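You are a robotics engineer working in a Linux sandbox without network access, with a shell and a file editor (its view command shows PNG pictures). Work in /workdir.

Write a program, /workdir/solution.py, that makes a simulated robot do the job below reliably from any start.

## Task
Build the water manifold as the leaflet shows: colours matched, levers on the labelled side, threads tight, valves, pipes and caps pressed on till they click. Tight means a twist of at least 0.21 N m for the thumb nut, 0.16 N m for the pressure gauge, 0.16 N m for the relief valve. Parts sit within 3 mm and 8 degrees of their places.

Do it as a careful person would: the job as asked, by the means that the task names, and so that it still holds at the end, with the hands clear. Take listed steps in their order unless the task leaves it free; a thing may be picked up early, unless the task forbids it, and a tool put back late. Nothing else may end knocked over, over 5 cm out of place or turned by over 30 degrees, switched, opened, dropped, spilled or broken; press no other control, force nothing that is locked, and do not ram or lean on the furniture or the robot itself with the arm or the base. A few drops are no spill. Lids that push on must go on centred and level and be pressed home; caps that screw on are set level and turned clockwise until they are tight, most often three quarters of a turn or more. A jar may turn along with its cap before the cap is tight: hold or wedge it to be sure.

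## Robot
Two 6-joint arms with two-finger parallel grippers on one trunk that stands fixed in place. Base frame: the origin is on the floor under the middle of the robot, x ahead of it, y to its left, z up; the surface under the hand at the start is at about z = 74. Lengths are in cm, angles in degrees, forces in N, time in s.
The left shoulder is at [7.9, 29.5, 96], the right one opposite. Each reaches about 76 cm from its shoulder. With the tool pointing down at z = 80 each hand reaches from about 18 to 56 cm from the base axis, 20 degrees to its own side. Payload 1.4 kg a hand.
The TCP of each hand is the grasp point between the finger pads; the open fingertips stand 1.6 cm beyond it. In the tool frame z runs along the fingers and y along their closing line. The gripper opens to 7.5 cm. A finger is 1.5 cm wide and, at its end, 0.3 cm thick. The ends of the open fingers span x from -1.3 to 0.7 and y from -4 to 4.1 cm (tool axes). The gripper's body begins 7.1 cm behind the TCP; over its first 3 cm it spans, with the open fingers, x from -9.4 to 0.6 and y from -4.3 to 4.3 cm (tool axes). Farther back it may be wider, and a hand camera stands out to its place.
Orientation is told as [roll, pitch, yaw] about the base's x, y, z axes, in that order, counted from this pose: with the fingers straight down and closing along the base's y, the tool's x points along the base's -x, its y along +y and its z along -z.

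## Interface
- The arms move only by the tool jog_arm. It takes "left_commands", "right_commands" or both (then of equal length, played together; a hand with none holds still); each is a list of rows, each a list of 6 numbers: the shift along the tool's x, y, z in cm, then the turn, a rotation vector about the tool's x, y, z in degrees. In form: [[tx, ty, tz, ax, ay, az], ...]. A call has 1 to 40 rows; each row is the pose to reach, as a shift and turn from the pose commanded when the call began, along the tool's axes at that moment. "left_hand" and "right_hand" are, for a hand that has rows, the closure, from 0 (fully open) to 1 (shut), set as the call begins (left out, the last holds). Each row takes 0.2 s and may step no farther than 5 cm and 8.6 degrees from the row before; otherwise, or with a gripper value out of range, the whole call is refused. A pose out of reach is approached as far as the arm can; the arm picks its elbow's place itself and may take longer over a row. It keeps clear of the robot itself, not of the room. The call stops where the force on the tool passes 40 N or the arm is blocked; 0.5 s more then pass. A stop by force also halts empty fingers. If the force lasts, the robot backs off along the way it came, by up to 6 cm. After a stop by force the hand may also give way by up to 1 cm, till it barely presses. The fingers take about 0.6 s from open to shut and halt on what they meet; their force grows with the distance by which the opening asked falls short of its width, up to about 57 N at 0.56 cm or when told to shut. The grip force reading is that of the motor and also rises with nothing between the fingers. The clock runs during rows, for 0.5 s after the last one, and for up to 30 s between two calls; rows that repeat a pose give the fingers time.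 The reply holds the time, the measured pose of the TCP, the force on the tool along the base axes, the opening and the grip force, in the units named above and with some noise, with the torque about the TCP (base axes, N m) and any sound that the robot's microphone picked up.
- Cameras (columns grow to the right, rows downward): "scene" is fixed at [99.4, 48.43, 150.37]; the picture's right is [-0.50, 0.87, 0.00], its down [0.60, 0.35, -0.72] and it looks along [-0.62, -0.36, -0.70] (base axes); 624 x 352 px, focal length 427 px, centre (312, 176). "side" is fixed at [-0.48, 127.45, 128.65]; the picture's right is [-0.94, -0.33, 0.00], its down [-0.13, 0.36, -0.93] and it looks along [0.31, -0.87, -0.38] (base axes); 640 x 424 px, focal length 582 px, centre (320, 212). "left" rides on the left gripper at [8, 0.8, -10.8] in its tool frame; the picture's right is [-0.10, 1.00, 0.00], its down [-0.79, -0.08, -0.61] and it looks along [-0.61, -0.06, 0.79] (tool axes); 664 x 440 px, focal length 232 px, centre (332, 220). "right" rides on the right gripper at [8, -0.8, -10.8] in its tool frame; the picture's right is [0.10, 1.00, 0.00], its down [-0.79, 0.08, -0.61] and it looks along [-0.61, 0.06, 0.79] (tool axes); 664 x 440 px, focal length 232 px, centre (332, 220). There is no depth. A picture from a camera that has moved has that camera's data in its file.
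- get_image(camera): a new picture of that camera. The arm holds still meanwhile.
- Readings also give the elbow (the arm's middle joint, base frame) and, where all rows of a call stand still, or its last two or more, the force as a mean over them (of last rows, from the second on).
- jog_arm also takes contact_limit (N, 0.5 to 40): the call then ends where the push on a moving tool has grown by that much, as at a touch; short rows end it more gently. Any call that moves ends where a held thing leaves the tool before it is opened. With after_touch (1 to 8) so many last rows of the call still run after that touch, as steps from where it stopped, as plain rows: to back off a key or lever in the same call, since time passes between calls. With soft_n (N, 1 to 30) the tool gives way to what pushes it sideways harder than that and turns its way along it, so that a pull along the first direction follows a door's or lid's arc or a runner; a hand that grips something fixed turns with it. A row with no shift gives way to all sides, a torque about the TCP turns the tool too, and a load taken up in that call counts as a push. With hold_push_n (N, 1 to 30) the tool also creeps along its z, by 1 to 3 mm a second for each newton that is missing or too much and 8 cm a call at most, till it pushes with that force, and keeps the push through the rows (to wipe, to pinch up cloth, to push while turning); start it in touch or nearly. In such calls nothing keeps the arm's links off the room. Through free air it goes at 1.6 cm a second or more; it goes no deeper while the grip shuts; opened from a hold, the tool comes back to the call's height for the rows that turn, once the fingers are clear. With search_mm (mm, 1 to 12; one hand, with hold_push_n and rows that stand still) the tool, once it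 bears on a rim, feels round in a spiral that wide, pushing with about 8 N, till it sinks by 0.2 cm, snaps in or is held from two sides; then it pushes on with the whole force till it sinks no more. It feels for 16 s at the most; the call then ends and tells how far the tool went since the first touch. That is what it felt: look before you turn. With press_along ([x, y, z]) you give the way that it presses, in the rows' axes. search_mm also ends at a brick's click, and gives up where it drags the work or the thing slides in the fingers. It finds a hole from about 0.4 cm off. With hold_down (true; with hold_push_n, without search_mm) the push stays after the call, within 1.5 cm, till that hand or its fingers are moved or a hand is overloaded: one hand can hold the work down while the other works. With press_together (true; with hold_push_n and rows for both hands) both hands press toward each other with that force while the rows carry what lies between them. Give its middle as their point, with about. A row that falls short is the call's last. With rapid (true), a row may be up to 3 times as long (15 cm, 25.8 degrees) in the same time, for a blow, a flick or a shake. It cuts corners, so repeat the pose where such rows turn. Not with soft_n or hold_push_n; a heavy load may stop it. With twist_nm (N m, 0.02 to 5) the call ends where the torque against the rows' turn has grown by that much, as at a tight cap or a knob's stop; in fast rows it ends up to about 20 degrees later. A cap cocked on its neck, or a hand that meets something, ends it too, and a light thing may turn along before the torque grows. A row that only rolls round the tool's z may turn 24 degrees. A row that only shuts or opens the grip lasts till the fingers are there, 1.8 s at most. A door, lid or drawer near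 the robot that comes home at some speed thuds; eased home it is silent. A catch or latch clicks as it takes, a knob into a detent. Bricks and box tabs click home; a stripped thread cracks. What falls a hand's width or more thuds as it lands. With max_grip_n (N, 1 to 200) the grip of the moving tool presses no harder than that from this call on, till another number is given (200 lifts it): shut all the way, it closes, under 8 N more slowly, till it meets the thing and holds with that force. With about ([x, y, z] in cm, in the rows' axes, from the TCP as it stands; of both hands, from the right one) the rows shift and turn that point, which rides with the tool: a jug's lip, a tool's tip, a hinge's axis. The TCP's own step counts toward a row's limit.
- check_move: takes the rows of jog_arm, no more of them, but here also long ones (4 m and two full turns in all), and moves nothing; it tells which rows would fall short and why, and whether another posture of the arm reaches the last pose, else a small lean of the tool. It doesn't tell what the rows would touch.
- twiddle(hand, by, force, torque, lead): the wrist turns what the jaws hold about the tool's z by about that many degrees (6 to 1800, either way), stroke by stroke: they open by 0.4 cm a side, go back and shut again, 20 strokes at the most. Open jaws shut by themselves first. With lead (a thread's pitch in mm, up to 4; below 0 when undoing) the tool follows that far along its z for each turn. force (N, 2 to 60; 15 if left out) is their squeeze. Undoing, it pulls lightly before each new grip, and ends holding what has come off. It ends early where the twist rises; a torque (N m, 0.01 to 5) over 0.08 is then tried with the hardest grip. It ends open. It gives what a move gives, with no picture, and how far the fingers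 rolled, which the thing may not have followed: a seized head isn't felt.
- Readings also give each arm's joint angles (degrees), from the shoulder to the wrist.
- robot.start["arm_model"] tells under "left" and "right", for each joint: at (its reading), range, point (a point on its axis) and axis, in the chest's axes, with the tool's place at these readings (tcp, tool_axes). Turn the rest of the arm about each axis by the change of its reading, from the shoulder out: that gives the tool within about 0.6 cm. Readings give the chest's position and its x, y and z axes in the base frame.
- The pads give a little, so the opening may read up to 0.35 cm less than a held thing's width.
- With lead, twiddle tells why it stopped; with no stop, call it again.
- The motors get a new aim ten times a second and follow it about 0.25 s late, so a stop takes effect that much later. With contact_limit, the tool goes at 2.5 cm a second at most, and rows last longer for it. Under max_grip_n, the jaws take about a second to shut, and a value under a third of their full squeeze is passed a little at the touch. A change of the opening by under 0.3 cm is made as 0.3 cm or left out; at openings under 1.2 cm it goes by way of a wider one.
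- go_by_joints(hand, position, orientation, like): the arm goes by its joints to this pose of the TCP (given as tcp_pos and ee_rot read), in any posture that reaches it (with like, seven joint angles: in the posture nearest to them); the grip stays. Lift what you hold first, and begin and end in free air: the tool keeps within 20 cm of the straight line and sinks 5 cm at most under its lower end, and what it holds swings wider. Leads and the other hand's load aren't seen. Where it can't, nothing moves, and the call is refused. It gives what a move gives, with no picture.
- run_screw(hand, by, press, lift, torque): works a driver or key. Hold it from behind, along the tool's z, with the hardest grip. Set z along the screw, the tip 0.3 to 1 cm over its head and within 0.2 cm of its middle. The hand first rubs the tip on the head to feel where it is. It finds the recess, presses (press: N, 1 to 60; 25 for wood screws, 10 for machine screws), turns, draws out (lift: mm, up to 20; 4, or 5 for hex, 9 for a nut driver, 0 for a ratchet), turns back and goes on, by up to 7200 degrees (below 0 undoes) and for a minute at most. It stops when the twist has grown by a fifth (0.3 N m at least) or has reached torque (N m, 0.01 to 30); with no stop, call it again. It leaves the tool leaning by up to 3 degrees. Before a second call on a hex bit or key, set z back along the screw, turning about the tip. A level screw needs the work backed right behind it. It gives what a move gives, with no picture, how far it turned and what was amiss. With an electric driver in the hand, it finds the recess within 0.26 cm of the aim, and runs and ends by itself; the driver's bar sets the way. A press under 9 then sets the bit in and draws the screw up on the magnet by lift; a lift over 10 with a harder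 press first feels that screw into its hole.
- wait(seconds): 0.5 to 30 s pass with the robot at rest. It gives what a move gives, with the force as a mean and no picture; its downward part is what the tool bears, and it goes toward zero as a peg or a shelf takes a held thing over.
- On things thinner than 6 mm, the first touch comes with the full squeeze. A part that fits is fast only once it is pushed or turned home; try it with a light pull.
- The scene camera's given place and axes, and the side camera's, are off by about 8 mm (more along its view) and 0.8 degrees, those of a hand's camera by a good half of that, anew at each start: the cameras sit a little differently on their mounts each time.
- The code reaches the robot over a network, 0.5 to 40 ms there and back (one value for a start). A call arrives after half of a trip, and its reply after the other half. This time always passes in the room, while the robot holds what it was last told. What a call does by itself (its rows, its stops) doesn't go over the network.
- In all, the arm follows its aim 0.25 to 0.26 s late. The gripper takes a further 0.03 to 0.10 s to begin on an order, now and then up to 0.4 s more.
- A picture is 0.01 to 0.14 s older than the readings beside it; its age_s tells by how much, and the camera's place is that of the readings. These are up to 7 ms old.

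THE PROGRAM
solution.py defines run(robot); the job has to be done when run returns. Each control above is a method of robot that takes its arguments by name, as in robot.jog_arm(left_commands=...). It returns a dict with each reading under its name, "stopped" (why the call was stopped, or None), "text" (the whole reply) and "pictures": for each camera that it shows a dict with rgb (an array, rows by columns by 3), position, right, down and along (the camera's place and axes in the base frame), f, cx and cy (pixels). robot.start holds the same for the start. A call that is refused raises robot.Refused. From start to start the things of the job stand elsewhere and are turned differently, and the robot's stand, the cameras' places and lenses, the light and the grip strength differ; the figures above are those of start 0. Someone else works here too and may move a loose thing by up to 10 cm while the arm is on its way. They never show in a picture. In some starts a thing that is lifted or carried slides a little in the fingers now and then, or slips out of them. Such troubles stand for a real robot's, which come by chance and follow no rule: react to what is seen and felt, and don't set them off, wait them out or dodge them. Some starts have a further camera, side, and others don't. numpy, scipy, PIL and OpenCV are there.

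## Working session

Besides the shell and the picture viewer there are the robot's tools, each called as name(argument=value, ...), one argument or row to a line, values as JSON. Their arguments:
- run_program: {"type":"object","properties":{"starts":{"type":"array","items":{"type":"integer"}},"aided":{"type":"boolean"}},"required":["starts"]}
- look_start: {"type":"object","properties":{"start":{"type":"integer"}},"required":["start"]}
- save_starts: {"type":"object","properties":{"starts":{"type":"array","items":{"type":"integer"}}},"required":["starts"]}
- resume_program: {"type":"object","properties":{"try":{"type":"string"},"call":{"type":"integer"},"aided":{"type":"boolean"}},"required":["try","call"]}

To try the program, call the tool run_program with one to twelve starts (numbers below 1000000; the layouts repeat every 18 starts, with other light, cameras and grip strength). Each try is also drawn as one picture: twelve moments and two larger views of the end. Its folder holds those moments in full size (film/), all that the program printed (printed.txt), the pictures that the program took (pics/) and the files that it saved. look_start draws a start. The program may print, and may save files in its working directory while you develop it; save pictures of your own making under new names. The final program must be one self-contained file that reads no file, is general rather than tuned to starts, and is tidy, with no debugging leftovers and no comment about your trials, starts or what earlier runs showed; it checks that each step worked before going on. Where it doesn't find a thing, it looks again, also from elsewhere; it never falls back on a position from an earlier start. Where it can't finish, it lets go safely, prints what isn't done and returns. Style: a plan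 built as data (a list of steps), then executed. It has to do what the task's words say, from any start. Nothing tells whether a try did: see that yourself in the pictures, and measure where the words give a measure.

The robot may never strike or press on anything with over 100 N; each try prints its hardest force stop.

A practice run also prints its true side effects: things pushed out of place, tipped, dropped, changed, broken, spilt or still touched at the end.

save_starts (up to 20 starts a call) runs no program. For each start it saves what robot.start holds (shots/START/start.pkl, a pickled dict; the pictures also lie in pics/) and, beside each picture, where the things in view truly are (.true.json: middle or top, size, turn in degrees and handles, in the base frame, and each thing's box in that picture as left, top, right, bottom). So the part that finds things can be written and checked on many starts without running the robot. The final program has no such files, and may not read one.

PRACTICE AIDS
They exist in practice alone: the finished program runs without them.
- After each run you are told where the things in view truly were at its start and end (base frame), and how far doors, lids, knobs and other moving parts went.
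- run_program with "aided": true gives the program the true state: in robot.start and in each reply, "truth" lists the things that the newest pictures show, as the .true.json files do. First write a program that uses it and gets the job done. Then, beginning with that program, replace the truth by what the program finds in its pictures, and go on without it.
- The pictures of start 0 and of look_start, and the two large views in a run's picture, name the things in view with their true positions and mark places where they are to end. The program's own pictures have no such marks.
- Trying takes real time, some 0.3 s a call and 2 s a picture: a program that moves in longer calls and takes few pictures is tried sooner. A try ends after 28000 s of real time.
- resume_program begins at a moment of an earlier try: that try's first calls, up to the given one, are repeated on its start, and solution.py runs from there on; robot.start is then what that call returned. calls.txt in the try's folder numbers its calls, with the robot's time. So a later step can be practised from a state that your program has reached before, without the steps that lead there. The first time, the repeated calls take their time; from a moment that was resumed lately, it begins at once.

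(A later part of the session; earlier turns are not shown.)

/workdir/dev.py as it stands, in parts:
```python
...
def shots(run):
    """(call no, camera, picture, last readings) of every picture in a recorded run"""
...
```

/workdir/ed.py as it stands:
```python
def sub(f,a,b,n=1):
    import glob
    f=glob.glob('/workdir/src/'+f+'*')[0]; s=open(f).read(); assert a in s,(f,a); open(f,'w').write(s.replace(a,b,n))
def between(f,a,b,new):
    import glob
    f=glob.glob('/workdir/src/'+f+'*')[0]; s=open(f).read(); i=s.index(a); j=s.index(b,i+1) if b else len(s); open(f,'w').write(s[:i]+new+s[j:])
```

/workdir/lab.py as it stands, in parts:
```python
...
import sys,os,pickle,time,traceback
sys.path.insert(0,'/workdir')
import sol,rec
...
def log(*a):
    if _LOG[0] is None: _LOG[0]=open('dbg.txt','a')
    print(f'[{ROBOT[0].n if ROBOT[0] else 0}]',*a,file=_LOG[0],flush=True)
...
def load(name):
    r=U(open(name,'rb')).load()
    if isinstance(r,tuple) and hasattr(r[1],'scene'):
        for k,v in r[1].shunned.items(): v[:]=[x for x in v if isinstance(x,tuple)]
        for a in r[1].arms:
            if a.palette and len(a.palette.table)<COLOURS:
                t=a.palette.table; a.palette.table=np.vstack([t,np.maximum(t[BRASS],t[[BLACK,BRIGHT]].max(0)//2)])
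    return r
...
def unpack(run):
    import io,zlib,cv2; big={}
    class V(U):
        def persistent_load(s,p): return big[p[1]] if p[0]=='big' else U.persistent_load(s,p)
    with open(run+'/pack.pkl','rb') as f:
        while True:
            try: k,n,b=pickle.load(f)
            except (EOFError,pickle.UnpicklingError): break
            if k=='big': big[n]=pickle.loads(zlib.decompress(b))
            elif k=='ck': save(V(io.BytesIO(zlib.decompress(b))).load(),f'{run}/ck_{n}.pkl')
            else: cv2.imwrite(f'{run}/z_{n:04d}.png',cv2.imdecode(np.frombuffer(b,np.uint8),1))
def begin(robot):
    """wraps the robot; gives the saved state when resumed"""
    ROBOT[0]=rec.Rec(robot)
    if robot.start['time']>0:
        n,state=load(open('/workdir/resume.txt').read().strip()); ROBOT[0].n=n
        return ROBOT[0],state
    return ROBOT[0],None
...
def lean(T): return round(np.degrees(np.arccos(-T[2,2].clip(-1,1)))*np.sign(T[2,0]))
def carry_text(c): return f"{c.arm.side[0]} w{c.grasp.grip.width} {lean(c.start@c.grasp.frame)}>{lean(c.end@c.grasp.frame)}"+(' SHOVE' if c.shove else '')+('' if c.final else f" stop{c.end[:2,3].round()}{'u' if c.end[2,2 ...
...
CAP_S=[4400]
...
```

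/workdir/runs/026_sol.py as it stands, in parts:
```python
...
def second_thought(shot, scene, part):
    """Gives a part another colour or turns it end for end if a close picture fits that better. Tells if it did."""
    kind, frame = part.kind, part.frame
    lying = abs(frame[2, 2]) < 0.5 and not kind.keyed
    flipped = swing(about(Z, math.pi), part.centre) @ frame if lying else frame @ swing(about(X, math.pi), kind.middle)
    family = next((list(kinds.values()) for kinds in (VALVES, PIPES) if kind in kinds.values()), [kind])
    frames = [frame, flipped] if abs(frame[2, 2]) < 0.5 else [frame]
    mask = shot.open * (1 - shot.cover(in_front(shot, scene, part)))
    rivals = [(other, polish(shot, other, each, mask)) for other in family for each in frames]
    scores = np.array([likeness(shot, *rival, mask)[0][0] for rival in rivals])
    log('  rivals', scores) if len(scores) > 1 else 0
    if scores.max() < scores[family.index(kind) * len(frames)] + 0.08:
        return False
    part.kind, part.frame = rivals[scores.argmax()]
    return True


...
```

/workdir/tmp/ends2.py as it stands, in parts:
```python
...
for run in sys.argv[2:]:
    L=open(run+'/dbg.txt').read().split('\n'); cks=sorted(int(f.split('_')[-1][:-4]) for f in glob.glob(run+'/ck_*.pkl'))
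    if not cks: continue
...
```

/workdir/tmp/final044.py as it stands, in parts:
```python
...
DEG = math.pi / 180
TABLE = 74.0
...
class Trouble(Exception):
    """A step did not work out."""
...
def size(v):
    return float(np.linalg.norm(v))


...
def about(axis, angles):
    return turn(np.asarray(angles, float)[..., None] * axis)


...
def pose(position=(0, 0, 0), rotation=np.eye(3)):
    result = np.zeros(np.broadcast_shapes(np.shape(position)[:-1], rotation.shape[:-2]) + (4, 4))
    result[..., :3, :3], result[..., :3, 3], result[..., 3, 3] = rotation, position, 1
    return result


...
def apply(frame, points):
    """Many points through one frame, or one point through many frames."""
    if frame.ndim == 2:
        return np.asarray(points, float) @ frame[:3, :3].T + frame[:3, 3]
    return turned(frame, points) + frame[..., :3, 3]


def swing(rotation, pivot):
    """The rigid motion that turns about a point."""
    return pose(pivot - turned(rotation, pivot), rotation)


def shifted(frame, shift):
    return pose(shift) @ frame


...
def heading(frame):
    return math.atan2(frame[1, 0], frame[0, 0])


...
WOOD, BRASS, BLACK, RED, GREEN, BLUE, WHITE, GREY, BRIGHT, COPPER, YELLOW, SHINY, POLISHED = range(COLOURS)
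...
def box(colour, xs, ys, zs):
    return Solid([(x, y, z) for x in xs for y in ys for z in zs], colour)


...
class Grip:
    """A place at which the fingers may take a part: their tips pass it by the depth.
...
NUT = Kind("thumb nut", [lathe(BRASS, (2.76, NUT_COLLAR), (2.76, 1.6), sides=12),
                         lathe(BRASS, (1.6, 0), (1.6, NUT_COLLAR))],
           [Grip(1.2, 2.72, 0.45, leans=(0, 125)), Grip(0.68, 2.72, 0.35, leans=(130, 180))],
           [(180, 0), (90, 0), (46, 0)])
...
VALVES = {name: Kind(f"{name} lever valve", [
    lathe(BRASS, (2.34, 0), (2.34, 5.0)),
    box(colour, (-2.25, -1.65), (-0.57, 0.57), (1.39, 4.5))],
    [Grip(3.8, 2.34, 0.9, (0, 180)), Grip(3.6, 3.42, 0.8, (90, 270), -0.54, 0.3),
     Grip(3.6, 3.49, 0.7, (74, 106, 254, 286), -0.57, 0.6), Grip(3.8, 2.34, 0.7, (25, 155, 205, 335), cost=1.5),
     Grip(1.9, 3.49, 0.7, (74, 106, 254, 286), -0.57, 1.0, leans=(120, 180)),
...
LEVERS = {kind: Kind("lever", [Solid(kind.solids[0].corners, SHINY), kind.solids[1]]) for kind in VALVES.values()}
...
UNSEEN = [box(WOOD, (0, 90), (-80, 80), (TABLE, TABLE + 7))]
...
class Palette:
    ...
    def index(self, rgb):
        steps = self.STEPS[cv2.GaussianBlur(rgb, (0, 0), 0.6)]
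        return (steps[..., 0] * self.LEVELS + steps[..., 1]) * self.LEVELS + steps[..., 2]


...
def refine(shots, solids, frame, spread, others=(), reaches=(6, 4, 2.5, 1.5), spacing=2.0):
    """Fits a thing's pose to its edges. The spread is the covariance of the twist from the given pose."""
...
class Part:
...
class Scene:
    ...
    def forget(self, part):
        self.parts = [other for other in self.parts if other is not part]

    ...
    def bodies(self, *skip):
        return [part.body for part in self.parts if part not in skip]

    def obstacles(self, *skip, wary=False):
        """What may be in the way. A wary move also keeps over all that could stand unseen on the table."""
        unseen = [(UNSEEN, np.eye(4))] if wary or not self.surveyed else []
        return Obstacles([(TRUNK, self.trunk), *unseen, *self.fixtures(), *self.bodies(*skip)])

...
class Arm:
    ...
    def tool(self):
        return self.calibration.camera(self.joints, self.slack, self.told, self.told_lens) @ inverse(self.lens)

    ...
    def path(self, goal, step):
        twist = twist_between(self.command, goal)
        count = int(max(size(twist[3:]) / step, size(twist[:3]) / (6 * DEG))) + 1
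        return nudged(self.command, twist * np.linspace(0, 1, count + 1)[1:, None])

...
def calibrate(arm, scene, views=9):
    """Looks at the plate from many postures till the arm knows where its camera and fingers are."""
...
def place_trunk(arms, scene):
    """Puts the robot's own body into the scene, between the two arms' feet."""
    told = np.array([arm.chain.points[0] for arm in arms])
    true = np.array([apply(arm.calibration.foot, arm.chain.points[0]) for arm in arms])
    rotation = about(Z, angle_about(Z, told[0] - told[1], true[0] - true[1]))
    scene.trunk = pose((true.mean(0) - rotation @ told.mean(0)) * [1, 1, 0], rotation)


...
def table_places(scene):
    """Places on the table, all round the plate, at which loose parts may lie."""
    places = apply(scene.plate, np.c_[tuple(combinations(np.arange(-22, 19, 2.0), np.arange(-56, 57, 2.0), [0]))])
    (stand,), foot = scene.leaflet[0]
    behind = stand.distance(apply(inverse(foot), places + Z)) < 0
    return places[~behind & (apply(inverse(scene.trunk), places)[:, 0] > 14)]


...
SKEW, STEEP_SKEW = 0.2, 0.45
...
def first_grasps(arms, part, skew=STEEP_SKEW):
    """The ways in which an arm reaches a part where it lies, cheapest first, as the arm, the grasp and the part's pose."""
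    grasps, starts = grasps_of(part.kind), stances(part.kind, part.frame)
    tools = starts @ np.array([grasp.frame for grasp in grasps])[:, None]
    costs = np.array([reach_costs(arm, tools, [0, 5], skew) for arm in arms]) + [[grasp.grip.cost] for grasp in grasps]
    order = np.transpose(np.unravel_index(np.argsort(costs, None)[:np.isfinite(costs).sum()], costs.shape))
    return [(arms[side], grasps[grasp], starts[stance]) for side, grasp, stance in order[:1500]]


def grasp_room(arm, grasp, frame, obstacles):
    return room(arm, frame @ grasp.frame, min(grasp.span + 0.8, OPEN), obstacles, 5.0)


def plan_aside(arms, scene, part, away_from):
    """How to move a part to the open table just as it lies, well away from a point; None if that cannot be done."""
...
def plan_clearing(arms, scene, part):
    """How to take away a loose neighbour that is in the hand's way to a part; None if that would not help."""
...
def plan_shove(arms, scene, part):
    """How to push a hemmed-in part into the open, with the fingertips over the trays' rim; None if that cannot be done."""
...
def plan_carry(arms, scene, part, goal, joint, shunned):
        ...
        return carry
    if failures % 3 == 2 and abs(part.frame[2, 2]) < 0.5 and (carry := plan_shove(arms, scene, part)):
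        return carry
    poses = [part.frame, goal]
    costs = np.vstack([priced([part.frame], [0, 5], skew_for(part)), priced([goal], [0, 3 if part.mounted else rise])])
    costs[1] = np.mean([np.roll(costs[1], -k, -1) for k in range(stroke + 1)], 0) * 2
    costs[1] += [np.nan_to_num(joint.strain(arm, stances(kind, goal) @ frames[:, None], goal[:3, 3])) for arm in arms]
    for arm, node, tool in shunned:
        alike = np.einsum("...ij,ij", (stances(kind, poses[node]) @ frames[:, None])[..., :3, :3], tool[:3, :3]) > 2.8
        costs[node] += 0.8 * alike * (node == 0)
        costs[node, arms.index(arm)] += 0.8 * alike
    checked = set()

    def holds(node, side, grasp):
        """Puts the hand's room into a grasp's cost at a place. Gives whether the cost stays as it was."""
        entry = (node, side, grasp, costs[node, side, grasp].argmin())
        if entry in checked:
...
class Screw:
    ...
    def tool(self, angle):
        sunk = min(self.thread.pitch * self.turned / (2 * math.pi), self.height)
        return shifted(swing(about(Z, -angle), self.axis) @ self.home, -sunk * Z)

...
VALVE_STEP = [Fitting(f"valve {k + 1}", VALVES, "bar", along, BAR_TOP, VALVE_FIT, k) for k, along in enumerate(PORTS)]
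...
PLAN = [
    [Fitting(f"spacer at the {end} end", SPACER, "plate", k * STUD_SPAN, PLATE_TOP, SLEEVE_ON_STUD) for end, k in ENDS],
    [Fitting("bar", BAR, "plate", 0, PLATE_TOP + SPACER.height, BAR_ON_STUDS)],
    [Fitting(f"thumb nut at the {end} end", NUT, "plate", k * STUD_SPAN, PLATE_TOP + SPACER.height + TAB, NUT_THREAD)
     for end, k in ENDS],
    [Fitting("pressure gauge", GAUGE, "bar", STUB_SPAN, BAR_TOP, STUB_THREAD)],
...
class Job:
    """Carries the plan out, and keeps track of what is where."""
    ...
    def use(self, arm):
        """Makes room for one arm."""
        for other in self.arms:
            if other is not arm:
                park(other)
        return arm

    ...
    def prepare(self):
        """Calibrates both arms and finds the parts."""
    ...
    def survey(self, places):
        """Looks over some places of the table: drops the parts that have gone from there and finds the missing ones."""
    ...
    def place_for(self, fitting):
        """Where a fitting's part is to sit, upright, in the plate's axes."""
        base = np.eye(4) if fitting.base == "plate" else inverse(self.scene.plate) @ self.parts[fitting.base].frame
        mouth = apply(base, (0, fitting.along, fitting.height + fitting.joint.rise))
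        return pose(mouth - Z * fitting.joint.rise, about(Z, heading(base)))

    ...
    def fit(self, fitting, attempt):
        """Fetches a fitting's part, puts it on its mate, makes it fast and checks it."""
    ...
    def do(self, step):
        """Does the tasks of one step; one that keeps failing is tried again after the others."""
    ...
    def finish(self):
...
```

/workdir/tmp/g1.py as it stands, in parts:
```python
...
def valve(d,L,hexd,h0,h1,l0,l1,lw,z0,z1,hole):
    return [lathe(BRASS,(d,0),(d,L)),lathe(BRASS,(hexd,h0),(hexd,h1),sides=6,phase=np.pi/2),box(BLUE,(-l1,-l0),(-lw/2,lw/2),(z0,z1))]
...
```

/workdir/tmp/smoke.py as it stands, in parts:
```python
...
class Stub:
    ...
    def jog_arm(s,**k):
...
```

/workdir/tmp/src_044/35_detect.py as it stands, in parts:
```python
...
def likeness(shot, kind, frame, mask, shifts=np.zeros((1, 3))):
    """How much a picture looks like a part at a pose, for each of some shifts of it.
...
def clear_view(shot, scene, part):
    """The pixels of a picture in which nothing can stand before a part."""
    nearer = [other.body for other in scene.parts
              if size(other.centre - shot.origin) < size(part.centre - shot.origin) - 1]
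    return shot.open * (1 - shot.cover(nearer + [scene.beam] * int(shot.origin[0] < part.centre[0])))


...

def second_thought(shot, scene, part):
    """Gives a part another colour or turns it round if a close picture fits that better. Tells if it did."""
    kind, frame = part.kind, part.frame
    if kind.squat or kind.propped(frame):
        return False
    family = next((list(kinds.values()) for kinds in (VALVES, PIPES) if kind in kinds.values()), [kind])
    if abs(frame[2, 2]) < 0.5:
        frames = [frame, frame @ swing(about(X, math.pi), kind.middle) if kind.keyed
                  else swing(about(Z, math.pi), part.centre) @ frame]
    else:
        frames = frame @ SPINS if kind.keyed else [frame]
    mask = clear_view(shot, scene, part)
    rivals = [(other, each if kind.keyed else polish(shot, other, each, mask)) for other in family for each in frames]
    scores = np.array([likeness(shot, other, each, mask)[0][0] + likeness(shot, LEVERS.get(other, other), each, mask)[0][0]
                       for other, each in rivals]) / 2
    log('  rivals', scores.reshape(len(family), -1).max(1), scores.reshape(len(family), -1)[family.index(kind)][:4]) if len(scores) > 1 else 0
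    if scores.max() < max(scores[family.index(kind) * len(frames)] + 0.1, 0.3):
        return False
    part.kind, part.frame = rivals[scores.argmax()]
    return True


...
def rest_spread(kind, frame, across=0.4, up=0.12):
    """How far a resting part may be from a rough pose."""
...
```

```bash
cd /workdir; ./py - <<'E'
from ed import *
sub('35','''def second_thought(shot, scene, part):
    """Gives a part another colour or turns it round if a close picture fits that better. Tells if it did."""
''','''def resemblance(shot, kind, frame, mask):
    """How much a picture looks like a part at a pose; a valve's lever counts as much as all the rest."""
    return np.mean([likeness(shot, each, frame, mask)[0][0] for each in (kind, LEVERS.get(kind, kind))])


def exchange_ends(shot, scene, valve):
    """Turns a valve's pose end for end if its colours and edges fit a close picture better so. Tells if it did."""
    kind, mask, others = valve.kind, clear_view(shot, scene, valve), [scene.beam, *scene.bodies(valve)]
    frames = [valve.frame, valve.frame @ swing(about(X, math.pi), kind.middle)]
    fits = [refine([shot], kind.solids, frame, rest_spread(kind, frame, up=0.3), others, (5, 3, 2, 1.5)) for frame in frames]
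    own, other = (resemblance(shot, kind, fit.frame, mask) + 3 * fit.hits / max(fits[0].total, 100) for fit in fits)
    log('  ends', round(own - other, 2), [fit.hits for fit in fits])
    if other > own + 0.15:
        valve.frame = frames[1]
    return valve.frame is frames[1]


def second_thought(shot, scene, part):
    """Gives a part another colour or turns it round if a close picture fits that better. Tells if it did."""
''')
sub('35','''    if abs(frame[2, 2]) < 0.5:
        frames = [frame, frame @ swing''','''    lying = abs(frame[2, 2]) < 0.5
    if lying:
        frames = [frame, frame @ swing''')
between('35','''    scores = np.array([likeness(shot, other, each, mask)[0][0] + likeness''','''    log('  rivals\'''','''    scores = np.array([resemblance(shot, other, each, mask) for other, each in rivals])
''')
sub('35','''    if scores.max() < max(scores[family.index(kind) * len(frames)] + 0.1, 0.3):
        return False
''','''    ends_only = lying and kind in LEVERS and rivals[scores.argmax()][0] is kind
    if ends_only or scores.max() < max(scores[family.index(kind) * len(frames)] + 0.1, 0.3):
        return kind in LEVERS and exchange_ends(shot, scene, part)
''')
sub('80','''    for other in scene.parts:
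        if other is not part and not other.mounted and size(''','''    if part.mounted and part.kind in LEVERS and not part.clicked and exchange_ends(shots[-1], scene, part):
        part.mounted = False
        raise Trouble(f"the {name} is upside down on its port")
    for other in scene.parts:
        if other is not part and not other.mounted and size(''')
sub('70','''def first_grasps(arms, part, skew=STEEP_SKEW):
    """The ways in which an arm reaches a part where it lies, cheapest first, as the arm, the grasp and the part's pose."""
''','''def first_grasps(arms, part, skew=STEEP_SKEW, failed=()):
    """The ways in which an arm reaches a part where it lies, cheapest first, as the arm, the grasp and the part's pose.

    They cost more the more they are turned like the poses of the tool that have failed.
    """
''')
sub('70','''    order = np.transpose(np.unravel''','''    costs += sum(3 * np.exp(5 * (np.einsum("...ij,ij", tools[..., :3, :3], tool[:3, :3]) - 3)) for tool in failed)
    order = np.transpose(np.unravel''')
sub('70','def plan_aside(arms, scene, part, away_from):','def plan_aside(arms, scene, part, away_from, failed=()):')
between('70','''    roomy = (option for option in first_grasps(arms, part) if spots''','''        level = shifted(start''','''    options = first_grasps(arms, part, STEEP_SKEW, failed) if spots else []
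    roomy = itertools.islice((option for option in options if grasp_room(*option, obstacles) > 0.1), 20)
    for arm, grasp, start in sorted(roomy, key=lambda option: -round(grasp_room(*option, obstacles), 1)):
''')
between('70','''    failures = 0 if part.mounted''','''    poses = [part.frame, goal]''','''    failed = [tool for _, node, tool in shunned if node == 0 and size(tool[:3, 3] - part.centre) < 7 and not part.mounted]
    if len(failed) > 1 and (carry := plan_clearing(arms, scene, part)):
        return carry
    if len(failed) % 3 == 2 and abs(part.frame[2, 2]) < 0.5 and (carry := plan_shove(arms, scene, part)):
        return carry
    if len(failed) > 2 and len(failed) % 3 != 1 and (carry := plan_aside(arms, scene, part, part.centre, failed)):
        return carry
''')
sub('70','''    carry = plan_aside(arms, scene, part, part.centre) or plan_clearing(arms, scene, part) or plan_shove(arms, scene, part)
''','''    carry = (plan_aside(arms, scene, part, part.centre, failed) or plan_clearing(arms, scene, part)
             or plan_shove(arms, scene, part))
''')
E
./build.sh; diff tmp/src_044/35_detect.py src/35_detect.py | tail -30; grep -n "checkpoint" runs/033_start117/dbg.txt | head -8
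cat > tmp/nut171.py <<'E'
import sys; sys.path.insert(0,'/workdir')
import lab,glob,re,time
from lab import *
run='/workdir/runs/033_start117'
n=[int(l[1:l.index(']')]) for l in open(run+'/dbg.txt') if 'checkpoint == thumb nut at the far' in l][0]
job=load(f'{run}/ck_{n}.pkl')[1]; sc=job.scene; sol.log=lambda *a:None; sol.log_plan=lambda *a:None
print(sc.plate[:3,3],{k:v[:3,3] for k,v in sc.trays.items()})
if len(sys.argv)>1: NUT.grips=[*NUT.grips,Grip(0.2,1.6,0.2,cost=1.5,leans=(160,180))]
nut=[p for p in sc.parts if p.kind is NUT and not p.mounted][0]
nut.frame=shifted(NUT.rests[1],[*apply(sc.plate,(-5.9,-17.8,0))[:2],74])
ob=sc.obstacles(nut)
O=[(o,grasp_room(*o,ob)) for o in first_grasps(job.arms,nut)]
def txt(o): T=o[2]@o[1].frame; return o[0].side,o[1].grip.width,lean(T),round(heading(T)/DEG)
print(len(O),[(txt(o),round(r,2)) for o,r in O if r>0.1])
failed=[]
for k in range(6):
    t=time.time(); c=plan_aside(job.arms,sc,nut,nut.centre,failed); T=c.start@c.grasp.frame; failed.append(T)
    print(txt((c.arm,c.grasp,c.start)),round(grasp_room(c.arm,c.grasp,c.start,ob),2),carry_text(c),round(time.time()-t,1))
E
./py tmp/nut171.py & ./py tmp/nut171.py collar > tmp/o2.txt; wait; cat tmp/o2.txt | cut -c1-2500
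```

```text
> 
> def exchange_ends(shot, scene, valve):
>     """Turns a valve's pose end for end if its colours and edges fit a close picture better so. Tells if it did."""
>     kind, mask, others = valve.kind, clear_view(shot, scene, valve), [scene.beam, *scene.bodies(valve)]
>     frames = [valve.frame, valve.frame @ swing(about(X, math.pi), kind.middle)]
>     fits = [refine([shot], kind.solids, frame, rest_spread(kind, frame, up=0.3), others, (5, 3, 2, 1.5)) for frame in frames]
>     own, other = (resemblance(shot, kind, fit.frame, mask) + 3 * fit.hits / max(fits[0].total, 100) for fit in fits)
>     log('  ends', round(own - other, 2), [fit.hits for fit in fits])
>     if other > own + 0.15:
>         valve.frame = frames[1]
>     return valve.frame is frames[1]
> 
> 
240c257,258
<     if abs(frame[2, 2]) < 0.5:
---
>     lying = abs(frame[2, 2]) < 0.5
>     if lying:
247,248c265
<     scores = np.array([likeness(shot, other, each, mask)[0][0] + likeness(shot, LEVERS.get(other, other), each, mask)[0][0]
<                        for other, each in rivals]) / 2
---
>     scores = np.array([resemblance(shot, other, each, mask) for other, each in rivals])
250,251c267,269
<     if scores.max() < max(scores[family.index(kind) * len(frames)] + 0.1, 0.3):
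<         return False
---
>     ends_only = lying and kind in LEVERS and rivals[scores.argmax()][0] is kind
>     if ends_only or scores.max() < max(scores[family.index(kind) * len(frames)] + 0.1, 0.3):
>         return kind in LEVERS and exchange_ends(shot, scene, part)
42:[120] checkpoint prepared real 306 cpu 25
43:[120] checkpoint == spacer at the inlet end sim 190.1
71:[162] checkpoint == spacer at the far end sim 244.1
114:[236] checkpoint == bar sim 327.4
139:[283] checkpoint == thumb nut at the inlet end sim 377.3
202:[409] checkpoint == thumb nut at the far end sim 637.0
291:[598] checkpoint == pressure gauge sim 991.4
341:[683] checkpoint == relief valve sim 1164.9
[34.98 -6.55 74.  ] {1: array([30.23, 25.95, 74.  ]), -1: array([ 28.23, -39.3 ,  74.  ])}
257 [(('right', 2.72, -5, -165), np.float64(0.26)), (('right', 2.72, -5, -150), np.float64(0.58)), (('right', 2.72, 0, 165), np.float64(0.44)), (('right', 2.72, -5, -135), np.float64(0.39)), (('right', 2.72, -10, -150), np.float64(0.35)), (('right', 2.72, -5, -120), np.float64(0.72)), (('right', 2.72, -5, 150), np.float64(0.49)), (('right', 2.72, -10, -135), np.float64(0.52)), (('right', 2.72, 0, -105), np.float64(0.47)), (('right', 2.72, -10, 150), np.float64(0.21)), (('right', 2.72, -10, -120), np.float64(0.85)), (('right', 2.72, -5, -105), np.float64(0.7)), (('right', 2.72, -15, -135), np.float64(0.5)), (('right', 2.72, 0, -90), np.float64(0.52)), (('right', 2.72, -10, -105), np.float64(0.87)), (('right', 2.72, -15, -120), np.float64(0.82)), (('right', 2.72, -5, -90), np.float64(0.54)), (('right', 2.72, 5, 105), np.float64(0.55)), (('right', 2.72, 0, 105), np.float64(0.47)), (('right', 2.72, -10, -90), np.float64(0.56)), (('right', 2.72, -15, -105), np.float64(0.94)), (('right', 2.72, -20, -135), np.float64(0.49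)), (('right', 2.72, -5, -75), np.float64(0.51)), (('right', 2.72, -5, 105), np.float64(0.39)), (('right', 2.72, -20, -120), np.float64(0.76)), (('right', 2.72, 5, 90), np.float64(0.55)), (('right', 2.72, -15, -90), np.float64(0.6)), (('right', 2.72, 10, 90), np.float64(0.34)), (('right', 2.72, -10, -75), np.float64(0.56)), (('right', 2.72, -10, 105), np.float64(0.32)), (('right', 2.72, -20, -105), np.float64(0.98)), (('right', 2.72, 0, 90), np.float64(0.47)), (('right', 2.72, -25, -135), np.float64(0.34)), (('right', 2.72, -25, -120), np.float64(0.67)), (('right', 2.72, -20, -90), np.float64(0.65)), (('right', 2.72, -15, -75), np.float64(0.6)), (('right', 2.72, -15, 105), np.float64(0.25)), (('right', 2.72, -5, 90), np.float64(0.39)), (('right', 2.72, -25, -105), np.float64(0.92)), (('right', 2.72, -20, -75), np.float64(0.65)), (('right', 2.72, -25, -90), np.float64(0.7)), (('right', 2.72, -20, 105), np.float64(0.19)), (('right', 2.72, -30, -120), np.float64(0.51)), (('right', 2.72, -10, 90), np.float64(0.32)), (('right', 2.72, -30, -105), np.float64(0.86)), (('right', 2.72, -30, -90), np.float64(0.75)), (('right', 2.72, -25, -75), np.float64(0.7)), (('right', 2.72, -35, -120), np.float64(0.56)), (('right', 2.72, -35, -105), np.float64(0.81)), (('right', 2.72, -15, 90), np.float64(0.25)), (('right', 2.72, -35, -90), np.float64(0.8)), (('right', 2.72, -30, -75), np.float64(0.73)), (('right', 2.72, -35, -75), np.float64(0.71)), (('right', 2.72, -20, 90), np.float64(0.19)), (('right', 2.72, -5, 75), np.float64(0.57))]
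('right', 2.72, -10, -105) 0.87 r w2.72 -10>-10 stop[24.  3.] 1.1
('right', 2.72, -5, -150) 0.58 r w2.72 -5>-5 stop[27. -9.] 1.7
('right', 2.72, -10, -75) 0.56 r w2.72 -10>-10 stop[24.  3.] 1.5
('right', 2.72, -5, 75) 0.57 r w2.72 -5>-5 stop[27. -9.] 1.7
('right', 2.72, -35, -105) 0.81 r w2.72 -35>-35 stop[28.  9.] 1.6
('right', 2.72, -5, 150) 0.49 r w2.72 -5>-5 stop[27. -9.] 1.8
[34.98 -6.55 74.  ] {1: array([30.23, 25.95, 74.  ]), -1: array([ 28.23, -39.3 ,  74.  ])}
377 [(('right', 2.72, -5, -165), np.float64(0.26)), (('right', 2.72, -5, -150), np.float64(0.58)), (('right', 2.72, 0, 165), np.float64(0.44)), (('right', 2.72, -5, -135), np.float64(0.39)), (('right', 2.72, -10, -150), np.float64(0.35)), (('right', 2.72, -5, -120), np.float64(0.72)), (('right', 2.72, -5, 150), np.float64(0.49)), (('right', 2.72, -10, -135), np.float64(0.52)), (('right', 2.72, 0, -105), np.float64(0.47)), (('right', 2.72, -10, 150), np.float64(0.21)), (('right', 2.72, -10, -120), np.float64(0.85)), (('right', 2.72, -5, -105), np.float64(0.7)), (('right', 2.72, -15, -135), np.float64(0.5)), (('right', 2.72, 0, -90), np.float64(0.52)), (('right', 2.72, -10, -105), np.float64(0.87)), (('right', 2.72, -15, -120), np.float64(0.82)), (('right', 2.72, -5, -90), np.float64(0.54)), (('right', 2.72, 5, 105), np.float64(0.55)), (('right', 2.72, 0, 105), np.float64(0.47)), (('right', 2.72, -10, -90), np.float64(0.56)), (('right', 2.72, -15, -105), np.float64(0.94)), (('right', 2.72, -20, -135), np.float64(0.49)), (('right', 2.72, -5, -75), np.float64(0.51)), (('right', 2.72, -5, 105), np.float64(0.39)), (('right', 2.72, -20, -120), np.float64(0.76)), (('right', 2.72, 5, 90), np.float64(0.55)), (('right', 2.72, -15, -90), np.float64(0.6)), (('right', 2.72, 10, 90), np.float64(0.34)), (('right', 2.72, -10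, -75), np.float64(0.56)), (('right', 2.72, -10, 105), np.float64(0.32)), (('right', 2.72, -20, -105), np.float64(0.98)), (('right', 2.72, 0, 90), np.float64(0.47)), (('right', 2.72, -25, -135), np.float64(0.34)), (('right', 2.72, -25, -120), np.float64(0.67)), (('right', 2.72, -20, -90), np.float64(0.65)), (('right', 2.72, -15, -75), np.float64(0.6)), (('right', 2.72, -15, 105), np.float64(0.25)), (('right', 2.72, -5, 90), np.float64(0.39)), (('right', 2.72, -25, -105), np.float64(0.92)), (('right', 2.72, -20, -75), np.float64(0.65)), (('right', 2.72, -25, -90), np.float64(0.7)), (('right', 2.72, -20, 105), np.float64(0.19)), (('right', 2.72, -30, -120), np.float64(0.51)), (('right', 2.72, -10, 90), np.float64(0.32)), (('right', 2.72, -30, -105), np.float64(0.86)), (('right', 2.72, -30, -90), np.float64(0.75)), (('right', 2.72, -25, -75), np.float64(0.7)), (('right', 2.72, -35, -120), np.float64(0.56)), (('right', 2.72, -35, -105), np.float64(0.81)), (('right', 2.72, -15, 90), np.float64(0.25)), (('right', 2.72, -35, -90), np.float64(0.8)), (('right', 2.72, -30, -75), np.float64(0.73)), (('right', 2.72, -35, -75), np.float64(0.71)), (('right', 2.72, -2
('right', 2.72, -10, -105) 0.87 r w2.72 -10>-10 stop[24.  3.] 1.1
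('right', 2.72, -5, -150) 0.58 r w2.72 -5>-5 stop[27. -9.] 1.8
('right', 2.72, -10, -75) 0.56 r w2.72 -10>-10 stop[24.  3.] 1.7
('right', 1.6, 0, 150) 0.85 r w1.6 0>0 stop[24. -6.] 1.6
('right', 1.6, 0, 90) 1.0 r w1.6 0>0 stop[24. -6.] 1.6
('right', 1.6, 20, -60) 0.89 r w1.6 20>20 stop[ 24. -15.] 1.6
```

```bash
cd /workdir; ./py - <<'E'
from ed import *
sub('25','''Grip(0.68, 2.72, 0.35, leans=(130, 180))],''','''Grip(0.68, 2.72, 0.35, leans=(130, 180)),
            Grip(0.2, 1.6, 0.25, cost=1.5, leans=(160, 180))],''')
E
./build.sh; cat tmp/stub_solution.py; cat rec.py; grep -n "robot.start\|start\[" src/*.py; grep -n "^def calibrate" -A40 src/60_world.py
```

```text
import sys; sys.path.insert(0,"/workdir")
import lab
def run(robot):
    lab.main(robot)
"""Recording wrapper used while developing."""
import pickle, numpy as np
class Rec:
    def __init__(s, robot):
        s.r=robot; s.Refused=robot.Refused; s.start=robot.start; s.f=open('log.pkl','wb'); s.n=0; s.k=0
        s.dump('start',{},robot.start)
    def dump(s,name,kw,r):
        r=dict(r)
        r['pictures']={c:{k:v for k,v in p.items() if k!='rgb'} for c,p in r.get('pictures',{}).items()}
        pickle.dump((s.n,name,kw,r),s.f); s.f.flush()
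        if s.f.tell()>25e6: s.k=s.k+1; s.f=open(f'log{s.k}.pkl','wb')
    def __getattr__(s,name):
        fn=getattr(s.r,name)
        def call(**kw):
            s.n+=1
            try: r=fn(**kw)
            except s.Refused as e:
                pickle.dump((s.n,name,kw,{'refused':str(e),'pictures':{}}),s.f); raise
            s.dump(name,kw,r); return r
        return call
def load(d):
    import glob
    out=[]
    for name in sorted(glob.glob(d+'/log*.pkl')):
        with open(name,'rb') as f:
            while True:
                try: out.append(pickle.load(f))
                except EOFError: break
    return out
src/10_geometry.py:111:    return np.r_[rotvec_of(end[:3, :3] @ start[:3, :3].T), end[:3, 3] - start[:3, 3]]
src/50_motion.py:11:        self.chain = Chain(robot.start["arm_model"][side], np.array(robot.start["chest position"]))
111:def calibrate(arm, scene, views=9):
112-    """Looks at the plate from many postures till the arm knows where its camera and fingers are."""
113-    random, shots, anchored = np.random.default_rng(0), [], scene.plate is not None
114-    for x, y, yaw in [(27, 12, -10), (24, 20, 0), (30, 0, -20), (32, 25, -30), (22, 5, 10)]:
115-        arm.travel(tool_pose((x, y * arm.sign, 96), yaw * arm.sign * DEG, -10 * DEG))
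116-        shots.append(arm.look())
117-        guess = search_plate(shots[-1])
118-        fit = None if guess is None else refine(shots[-1:], PLATE, guess, spreads(3, 3, 2, 1.5), (), (16, 10, 6, 3), 5)
119-        if fit and fit.share > 0.5:
120-            break
121-    else:
122-        raise Trouble("the mounting plate is nowhere to be seen")
123-    for tries_left in range(2 * views, -1, -1):
124-        shot = shots[-1]
125-        sighting = sight_plate(arm, shot, scene.plate if anchored else fit.frame)
126-        if not anchored:
127-            scene.plate, anchored = on_table((sighting or fit).frame), sighting is not None
128-            scene.leaflet = leaflet_at(scene.plate @ pose(15.5 * X), 10)
129-        if sighting:
130-            arm.calibration.learn(shot.told, scene.plate @ inverse(sighting.frame) @ shot.camera, sighting.information)
131-            scene.trunk = arm.calibration.foot
132-        if arm.calibration.agreeing >= (views if tries_left else views - 3):
133-            return sight_fingers(arm, shots)
134-        arm.travel(telling_view(arm, scene.plate, shot, random))
135-        shots.append(arm.look())
136-    raise Trouble(f"the {arm.side} camera could not be calibrated on the plate")
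137-
138-
139-def place_trunk(arms, scene):
140-    """Puts the robot's own body into the scene, between the two arms' feet."""
141-    told = np.array([arm.chain.points[0] for arm in arms])
142-    true = np.array([apply(arm.calibration.foot, arm.chain.points[0]) for arm in arms])
143-    rotation = about(Z, angle_about(Z, told[0] - told[1], true[0] - true[1]))
144-    scene.trunk = pose((true.mean(0) - rotation @ told.mean(0)) * [1, 1, 0], rotation)
145-
146-
147-def park(arm):
148-    """Takes the hand out of the way, high up at the arm's own side."""
149-    place = arm.calibration.foot @ tool_pose((27, 42 * arm.sign, 98), 20 * arm.sign * DEG)
150-    if size(twist_between(arm.tool, place)) > 3:
151-        arm.travel(place, None if arm.held else OPEN)
```

save_starts(
  starts=[171],
)

```text
shots/171: start.pkl, pics/000_scene.true.json, pics/000_right.true.json, pics/000_left.true.json, pics/000_side.true.json
```

```bash
cd /workdir; cat > solution.py <<'E'
import sys; sys.path.insert(0,"/workdir")
import lab, sol, rec, pickle, traceback, os
from lab import *
def nut_test(robot):
    now=dict(robot.start); R=ROBOT[0]=rec.Rec(robot)
    R.jog_arm(right_commands=[[0,0,-z,0,0,0] for z in range(2,21,2)]); now=R.jog_arm(right_commands=[[0,0,0,0,0,0]]*3,right_hand=0.0)
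    saved=pickle.load(open('/workdir/shots/171/start.pkl','rb')); R.start={**saved,**now}
    job=Job(R); sc=job.scene; sol.UNSEEN[:]=[box(WOOD,(0,90),(-80,80),(TABLE,TABLE+9))]
    for arm in job.arms: calibrate(job.use(arm),sc)
    place_trunk(job.arms,sc)
    for f in PLAN[0]+PLAN[1]+PLAN[2][:1]:
        p=Part(f.kind,sc.plate@job.place_for(f),True); sc.parts.append(p); job.parts[f.name]=p; job.done.add(f.name)
    job.survey(table_places(sc)); job.tumbled=True
    for p in [p for p in sc.parts if p.kind is NUT and not p.mounted]: sc.forget(p)
    sc.parts.append(Part(NUT,shifted(NUT.rests[1],[*apply(sc.plate,(-5.9,-17.8,0))[:2],74]),unsure=True))
    CAP_S[0]=1900
    job.do(PLAN[2]); job.finish()
def flip_test(robot):
    R,_=begin(robot); job=Job(R); job.prepare(); real=sol.exchange_ends; CAP_S[0]=1700
    for step in PLAN[:2]: job.do(step)
    def blind(shot,scene,valve):
        if valve.kind is VALVES['blue'] and not FOUND and not valve.mounted: return False
        r=real(shot,scene,valve)
        if r: FOUND.append(1)
        return r
    FOUND=[]; sol.exchange_ends=blind
    for p in job.scene.parts:
        if p.kind in (VALVES['blue'],VALVES['white']) and abs(p.frame[2,2])<0.5: p.frame=p.frame@swing(about(X,math.pi),p.kind.middle); log('FLIPPED',p.kind.name)
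    job.do([VALVE_STEP[0],VALVE_STEP[2]]); job.finish()
def run(robot):
    try: (nut_test if robot.start['time']>0 else flip_test)(robot)
    except TimeUp: log('TIME UP')
    except Exception: log('CRASH',traceback.format_exc())
E
python3 -m py_compile solution.py; sed -n 1,30p src/50_motion.py
```

```text
# ---------------------------------------------------------------- moving and looking with one arm

CLEAR = 1.3


class Arm:
    """One arm with its hand camera. Poses are true ones unless they are called told."""

    def __init__(self, robot, side, scene):
        self.robot, self.side, self.sign, self.scene = robot, side, 1 if side == "left" else -1, scene
        self.chain = Chain(robot.start["arm_model"][side], np.array(robot.start["chest position"]))
        self.calibration = Calibration(self.chain)
        self.joints, self.slack, self.held, self.hold, self.held_width = None, 0.0, None, np.eye(4), 0.0
        self.take(robot.wait(seconds=1))
        self.command = self.told
        picture = robot.get_image(camera=side)["pictures"][side]
        self.told_lens = inverse(self.told) @ self.told_camera(picture)
        self.lens = self.told_lens
        self.palette = None

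    @staticmethod
    def told_camera(picture):
        axes = np.c_[picture["right"], picture["down"], picture["along"]]
        return pose(picture["position"], turn(rotvec_of(axes)))

    def take(self, reply):
        def reading(name):
            return np.array(reply[f"{self.side}_{name}"], float)
        rotation = Rotation.from_euler("xyz", reading("ee_rot"), degrees=True).as_matrix()
        self.told = pose(reading("tcp_pos"), rotation @ TOOL_DOWN)
```

resume_program(
  try="044_start171",
  call=552,
  aided=true,
)

```text
start 171: the program ran to its end; ended at 1845 s after 598 calls; force stops 0; side effects: none; picture: runs/047_start171/film.png
truly, at the start (base frame, cm): mounting plate middle [35.5, -6.0, 76.7], turned -90.0 degrees; manifold bar middle [19.6, -6.5, 76.1], turned -88.0 degrees; spacer sleeve middle [19.2, 29.8, 75.5], turned 138.0 degrees; spacer sleeve middle [21.5, 20.5, 75.5], turned -90.0 degrees; thumb nut middle [26.8, 34.5, 75.2], turned 131.0 degrees; thumb nut middle [26.9, 27.6, 75.2], turned 153.0 degrees; blue lever valve middle [40.2, 37.3, 76.9], turned 115.0 degrees; blue pipe middle [38.5, -35.7, 77.8], turned -90.0 degrees; test cap middle [31.0, -30.1, 75.5], turned -90.0 degrees; red lever valve middle [46.1, 30.4, 75.0], turned -174.0 degrees; red pipe middle [33.3, -47.0, 75.3], turned -114.0 degrees; test cap middle [47.5, -44.2, 75.1], turned 162.0 degrees; white lever valve middle [37.5, 18.1, 76.9], turned -90.0 degrees; white pipe middle [38.5, -30.1, 77.8], turned -90.0 degrees; test cap middle [31.0, -41.3, 75.5], turned -90.0 degrees; green lever valve middle [32.6, 29.1, 75.4], turned 105.0 degrees
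truly, at the end (base frame, cm): mounting plate middle [35.6, -6.0, 76.7], turned -90.0 degrees; manifold bar middle [34.4, -6.1, 79.2], turned -90.0 degrees; spacer sleeve middle [35.7, -21.2, 76.0], turned 106.0 degrees; spacer sleeve middle [35.6, 9.2, 76.0], turned -31.0 degrees; thumb nut middle [35.6, -21.2, 78.3], turned -148.0 degrees; thumb nut middle [35.5, 9.2, 78.3], turned 153.0 degrees; blue lever valve middle [40.2, 37.3, 76.9], turned 115.0 degrees; blue pipe middle [38.5, -35.7, 77.8], turned -90.0 degrees; test cap middle [31.0, -30.1, 75.5], turned -90.0 degrees; red lever valve middle [46.1, 30.4, 75.0], turned -174.0 degrees; red pipe middle [33.3, -47.0, 75.3], turned -114.0 degrees; test cap middle [47.5, -44.2, 75.1], turned 162.0 degrees; white lever valve middle [37.5, 18.1, 76.9], turned -90.0 degrees; white pipe middle [38.5, -30.1, 77.8], turned -90.0 degrees; test cap middle [31.0, -41.3, 75.5], turned -90.0 degrees; green lever valve middle [32.6, 29.1, 75.5], turned 105.0 degrees
```

run_program(
  starts=[169,164],
  aided=true,
)

```text
start 169: the program ran to its end; ended at 530 s after 415 calls; force stops 0; side effects: none; picture: runs/048_start169/film.png
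truly, at the start (base frame, cm): mounting plate middle [50.5, 14.0, 76.7], turned -90.0 degrees; manifold bar middle [33.7, 15.5, 76.1], turned -86.0 degrees; spacer sleeve middle [37.6, 50.8, 75.5], turned -40.0 degrees; spacer sleeve middle [34.4, 45.9, 75.5], turned -159.0 degrees; thumb nut middle [44.7, 56.0, 75.2], turned 164.0 degrees; thumb nut middle [44.0, 47.5, 75.2], turned -125.0 degrees; blue lever valve middle [52.5, 43.7, 76.9], turned -90.0 degrees; blue pipe middle [53.5, -15.7, 77.8], turned -90.0 degrees; test cap middle [46.0, -10.1, 75.5], turned -90.0 degrees; red lever valve middle [55.5, 55.7, 75.4], turned 139.0 degrees; red pipe middle [58.9, -36.3, 74.9], turned 169.0 degrees; test cap middle [37.2, -8.2, 75.5], turned -6.0 degrees; white lever valve middle [63.5, 43.0, 75.0], turned 117.0 degrees; white pipe middle [53.5, -10.1, 77.8], turned -90.0 degrees; test cap middle [46.0, -21.3, 75.5], turned -90.0 degrees; green lever valve middle [61.6, 54.1, 75.0], turned 89.0 degrees
truly, at the end (base frame, cm): mounting plate middle [50.5, 14.0, 76.7], turned -90.0 degrees; manifold bar middle [49.3, 14.1, 79.2], turned -90.0 degrees; spacer sleeve middle [50.5, -1.2, 76.0], turned -42.0 degrees; spacer sleeve middle [50.6, 29.2, 76.0], turned 170.0 degrees; thumb nut middle [44.7, 56.0, 75.2], turned 164.0 degrees; thumb nut middle [44.0, 47.5, 75.2], turned -125.0 degrees; blue lever valve middle [49.9, 20.8, 82.4], turned -90.0 degrees; blue pipe middle [53.5, -15.7, 77.8], turned -90.0 degrees; test cap middle [46.0, -10.1, 75.5], turned -90.0 degrees; red lever valve middle [55.5, 55.7, 75.5], turned 139.0 degrees; red pipe middle [58.9, -36.3, 74.9], turned 169.0 degrees; test cap middle [37.2, -8.2, 75.5], turned -6.0 degrees;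 white lever valve middle [49.9, 11.8, 82.4], turned -90.0 degrees; white pipe middle [53.5, -10.1, 77.8], turned -90.0 degrees; test cap middle [46.0, -21.3, 75.5], turned -90.0 degrees; green lever valve middle [61.6, 54.1, 75.0], turned 89.0 degrees
valve 3: the white lever valve looks different from near

start 164: the program ran to its end; ended at 753 s after 561 calls; force stops 0; side effects: none; picture: runs/048_start164/film.png
truly, at the start (base frame, cm): mounting plate middle [45.5, 9.0, 76.7], turned -90.0 degrees; manifold bar middle [28.1, 7.8, 76.1], turned -96.0 degrees; spacer sleeve middle [30.0, 39.3, 75.5], turned -118.0 degrees; spacer sleeve middle [36.3, 43.0, 75.5], turned -61.0 degrees; thumb nut middle [39.5, 55.4, 74.8], turned -109.0 degrees; thumb nut middle [39.0, 35.5, 75.2], turned -90.0 degrees; blue lever valve middle [43.3, 49.5, 75.4], turned 137.0 degrees; blue pipe middle [48.5, -20.7, 77.8], turned -90.0 degrees; test cap middle [41.0, -15.1, 75.5], turned -90.0 degrees; red lever valve middle [51.2, 45.1, 75.4], turned -177.0 degrees; red pipe middle [35.5, -34.2, 75.3], turned -87.0 degrees; test cap middle [35.4, -29.9, 75.5], turned -6.0 degrees; white lever valve middle [59.7, 39.4, 75.0], turned -125.0 degrees; white pipe middle [48.5, -15.1, 77.8], turned -90.0 degrees; test cap middle [43.9, -29.6, 75.5], turned 58.0 degrees; green lever valve middle [43.0, 43.2, 75.4], turned -80.0 degrees
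truly, at the end (base frame, cm): mounting plate middle [45.5, 9.0, 76.7], turned -90.0 degrees; manifold bar middle [44.2, 9.1, 79.2], turned -90.0 degrees; spacer sleeve middle [45.5, -6.3, 76.0], turned 141.0 degrees; spacer sleeve middle [45.6, 24.1, 76.0], turned -88.0 degrees; thumb nut middle [39.5, 55.4, 74.8], turned -109.0 degrees; thumb nut middle [39.0, 35.5, 75.2], turned -90.0 degrees; blue lever valve middle [44.9, 15.8, 82.4], turned -90.0 degrees; blue pipe middle [48.5, -20.7, 77.8], turned -90.0 degrees; test cap middle [41.0, -15.1, 75.5], turned -90.0 degrees; red lever valve middle [51.2, 45.1, 75.5], turned -177.0 degrees; red pipe middle [35.5, -34.2, 75.3], turned -87.0 degrees; test cap middle [35.4, -29.9, 75.5], turned -6.0 degrees; white lever valve middle [44.9, 6.8, 82.4], turned -89.0 degrees; white pipe middle [48.5, -15.1, 77.8], turned -90.0 degrees; test cap middle [43.9, -29.6, 75.5], turned 58.0 degrees; green lever valve middle [43.0, 43.2, 75.5], turned -80.0 degrees
valve 1: the blue lever valve slipped out of the left hand
valve 3: the white lever valve looks different from near
valve 3: the white lever valve slipped out of the left hand
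```

```bash
cd /workdir; cp tmp/final044.py solution.py; grep -E "carry|TROUBLE|down|shut|examined|CRASH|TIME|checkpoint" runs/047_start171/dbg.txt | cut -c1-170 | head -70; for s in 169 164; do echo == $s; grep -E "FLIPPED|ends|TROUBLE|carry .* valve|CRASH|TIME" runs/048_start$s/dbg.txt | cut -c1-150; done
```

```text
[140] checkpoint == thumb nut at the far end sim 1092.3
[149]   examined thumb nut [ 29.03 -23.94  74.75] tilt 180  0.86 TRUE [29.6, -23.8, 74.8] tilt 180
[149]  carry thumb nut [ 29.03 -23.94  74.8 ] -1.0 r w2.72 -10>-10 stop[24.  3.]
[162]   down [ 0.07 -0.16  0.21  0.03  0.01  0.02] open 4.61 F[-0. -1. -1.]
[163]   shut 2.65 2.72 [ 0.19 -0.07 -0.06  0.03  0.05 -0.  ]
[180]  carry thumb nut [24.44  2.92 74.8 ] -1.0 l w2.72 30>-50 stop[24. -5.]
[194]   down [ 0.05 -0.08 -0.05 -0.01  0.    0.08] open 5.41 F[ 0. -2. -0.]
[195]   shut 2.65 2.72 [-0.05 -0.07 -0.15 -0.    0.01  0.06]
[227]   examined thumb nut [24.38 -6.58 75.28] tilt 90  0.84 TRUE [24.6, -6.5, 75.3] tilt 90
[227]  carry thumb nut [24.38 -6.58 75.4 ] 0.0 r w2.72 -25>19 stop[24. -6.]
[236]   down [-0.23  0.15  0.45  0.   -0.03  0.05] open 4.61 F[0. 0. 2.]
[237]   shut 2.51 2.72 [-0.35  0.09  0.11  0.09 -0.02  0.08]
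[263]   examined thumb nut [24.   -6.49 75.45] tilt 140 propped 0.7 TRUE [24.4, -6.1, 75.1] tilt 47
[263]  carry thumb nut [24.   -6.49 75.5 ] -0.77 r w2.72 10>-30 stop[ 27. -10.]
[277]   down [-0.04  0.07  0.5   0.01 -0.04 -0.08] open 5.41 F[-3. -4.  1.]
[278]   shut 2.5 2.72 [-0.17  0.01  0.06 -0.04 -0.07 -0.1 ]
[304]   examined thumb nut [27.26 -8.78 75.33] tilt 90  0.78 TRUE [27.5, -8.6, 75.3] tilt 90
[304]  carry thumb nut [27.26 -8.78 75.4 ] 0.0 r w2.72 -25>19 stop[24. -6.]
[312]   down [-0.05  0.19 -0.57 -0.06  0.06  0.06] open 5.41 F[-0.  1. -1.]
[313]   shut 2.52 2.72 [-0.07  0.1  -0.45 -0.03  0.05  0.07]
[339]   examined thumb nut [23.98 -6.56 75.42] tilt 141 propped 0.76 TRUE [24.3, -6.1, 75.1] tilt 47
[339]  carry thumb nut [23.98 -6.56 75.48] -0.78 r w2.72 16>-25 stop[ 27. -10.]
[352]   down [ 0.07 -0.01 -0.3   0.04 -0.01  0.01] open 5.41 F[-0.  1. -1.]
[353]   shut 2.52 2.72 [-0.    0.11 -0.31  0.02 -0.02  0.02]
[379]   examined thumb nut [27.17 -8.9  75.29] tilt 90  0.9 TRUE [27.5, -8.8, 75.3] tilt 90
[379]  carry thumb nut [27.17 -8.9  75.4 ] 0.0 r w2.72 -25>19 stop[24. -6.]
[388]   down [-0.15  0.11 -0.51 -0.04  0.01  0.02] open 5.41 F[0. 1. 3.]
[389]   shut 2.52 2.72 [ 0.08  0.24 -0.19 -0.04  0.05  0.03]
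[415]   examined thumb nut [24.09 -6.13 75.03] tilt 41  0.67 TRUE [24.3, -6.1, 75.1] tilt 47
[415]  carry thumb nut [24.09 -6.13 75.13] 0.75 r w2.72 -26>15
[424]   down [ 0.08 -0.   -0.59 -0.03 -0.03  0.04] open 5.41 F[0. 1. 0.]
[425]   shut 2.54 2.72 [ 0.02  0.2  -0.6  -0.02 -0.    0.1 ]
== 169
[249] FLIPPED white lever valve
[252]  carry blue lever valve [54.17 43.41 76.9 ] 1.0 l w2.34 -15>-15
[300]  carry white lever valve [64.86 41.97 75.18] 0.0 l w3.49 -40>50 stop[40. 14.]u
[303]   ends -0.33 [94, 102]
[303] TROUBLE valve 3 the white lever valve looks different from near 
[303]  carry white lever valve [64.74 42.02 75.18] -0.0 l w3.49 -35>-35 stop[36. 16.]
[306]   ends 0.23 [115, 110]
[331]  carry white lever valve [36.09 13.8  75.17] 0.0 l w3.49 35>-55 stop[40.  5.]u
[334]   ends 0.18 [116, 103]
[361]  carry white lever valve [40.71  4.51 76.5 ] 1.0 l w2.34 -15>-15
[364]   ends 0.43 [103, 86]
== 164
[247] FLIPPED white lever valve
[247] FLIPPED blue lever valve
[250]  carry blue lever valve [42.6  47.87 75.84] -0.0 l w3.49 -40>50 stop[32.  3.]u
[281]  carry blue lever valve [31.99  2.56 76.5 ] 1.0 l w2.34 0>0
[297] TROUBLE valve 1 the blue lever valve slipped out of the left hand 
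[332]  carry blue lever valve [33.34  7.67 75.3 ] -0.0 l w3.49 -40>50 stop[34. 16.]u
[361]  carry blue lever valve [34.57 16.42 76.5 ] 1.0 l w3.42 0>0
[405]  carry white lever valve [59.01 39.16 75.26] 0.0 l w3.49 -30>-30 stop[31. 10.]
[408]   ends -0.48 [102, 120]
[408] TROUBLE valve 3 the white lever valve looks different from near 
[408]  carry white lever valve [58.96 39.14 75.24] -0.0 l w3.49 -40>50 stop[36. 21.]u
[411]   ends 0.42 [96, 80]
[429] TROUBLE valve 3 the white lever valve slipped out of the left hand 
[454]  carry white lever valve [43.02 28.79 76.62] -0.25 l w3.49 -10>10 stop[36. 19.]
[484]  carry white lever valve [34.55 16.38 75.17] 0.0 l w3.49 35>-55 stop[35. -2.]u
[487]   ends 0.12 [113, 102]
[512]  carry white lever valve [35.44 -1.79 76.5 ] 1.0 l w2.34 -10>-10
[515]   ends 0.48 [99, 84]
```

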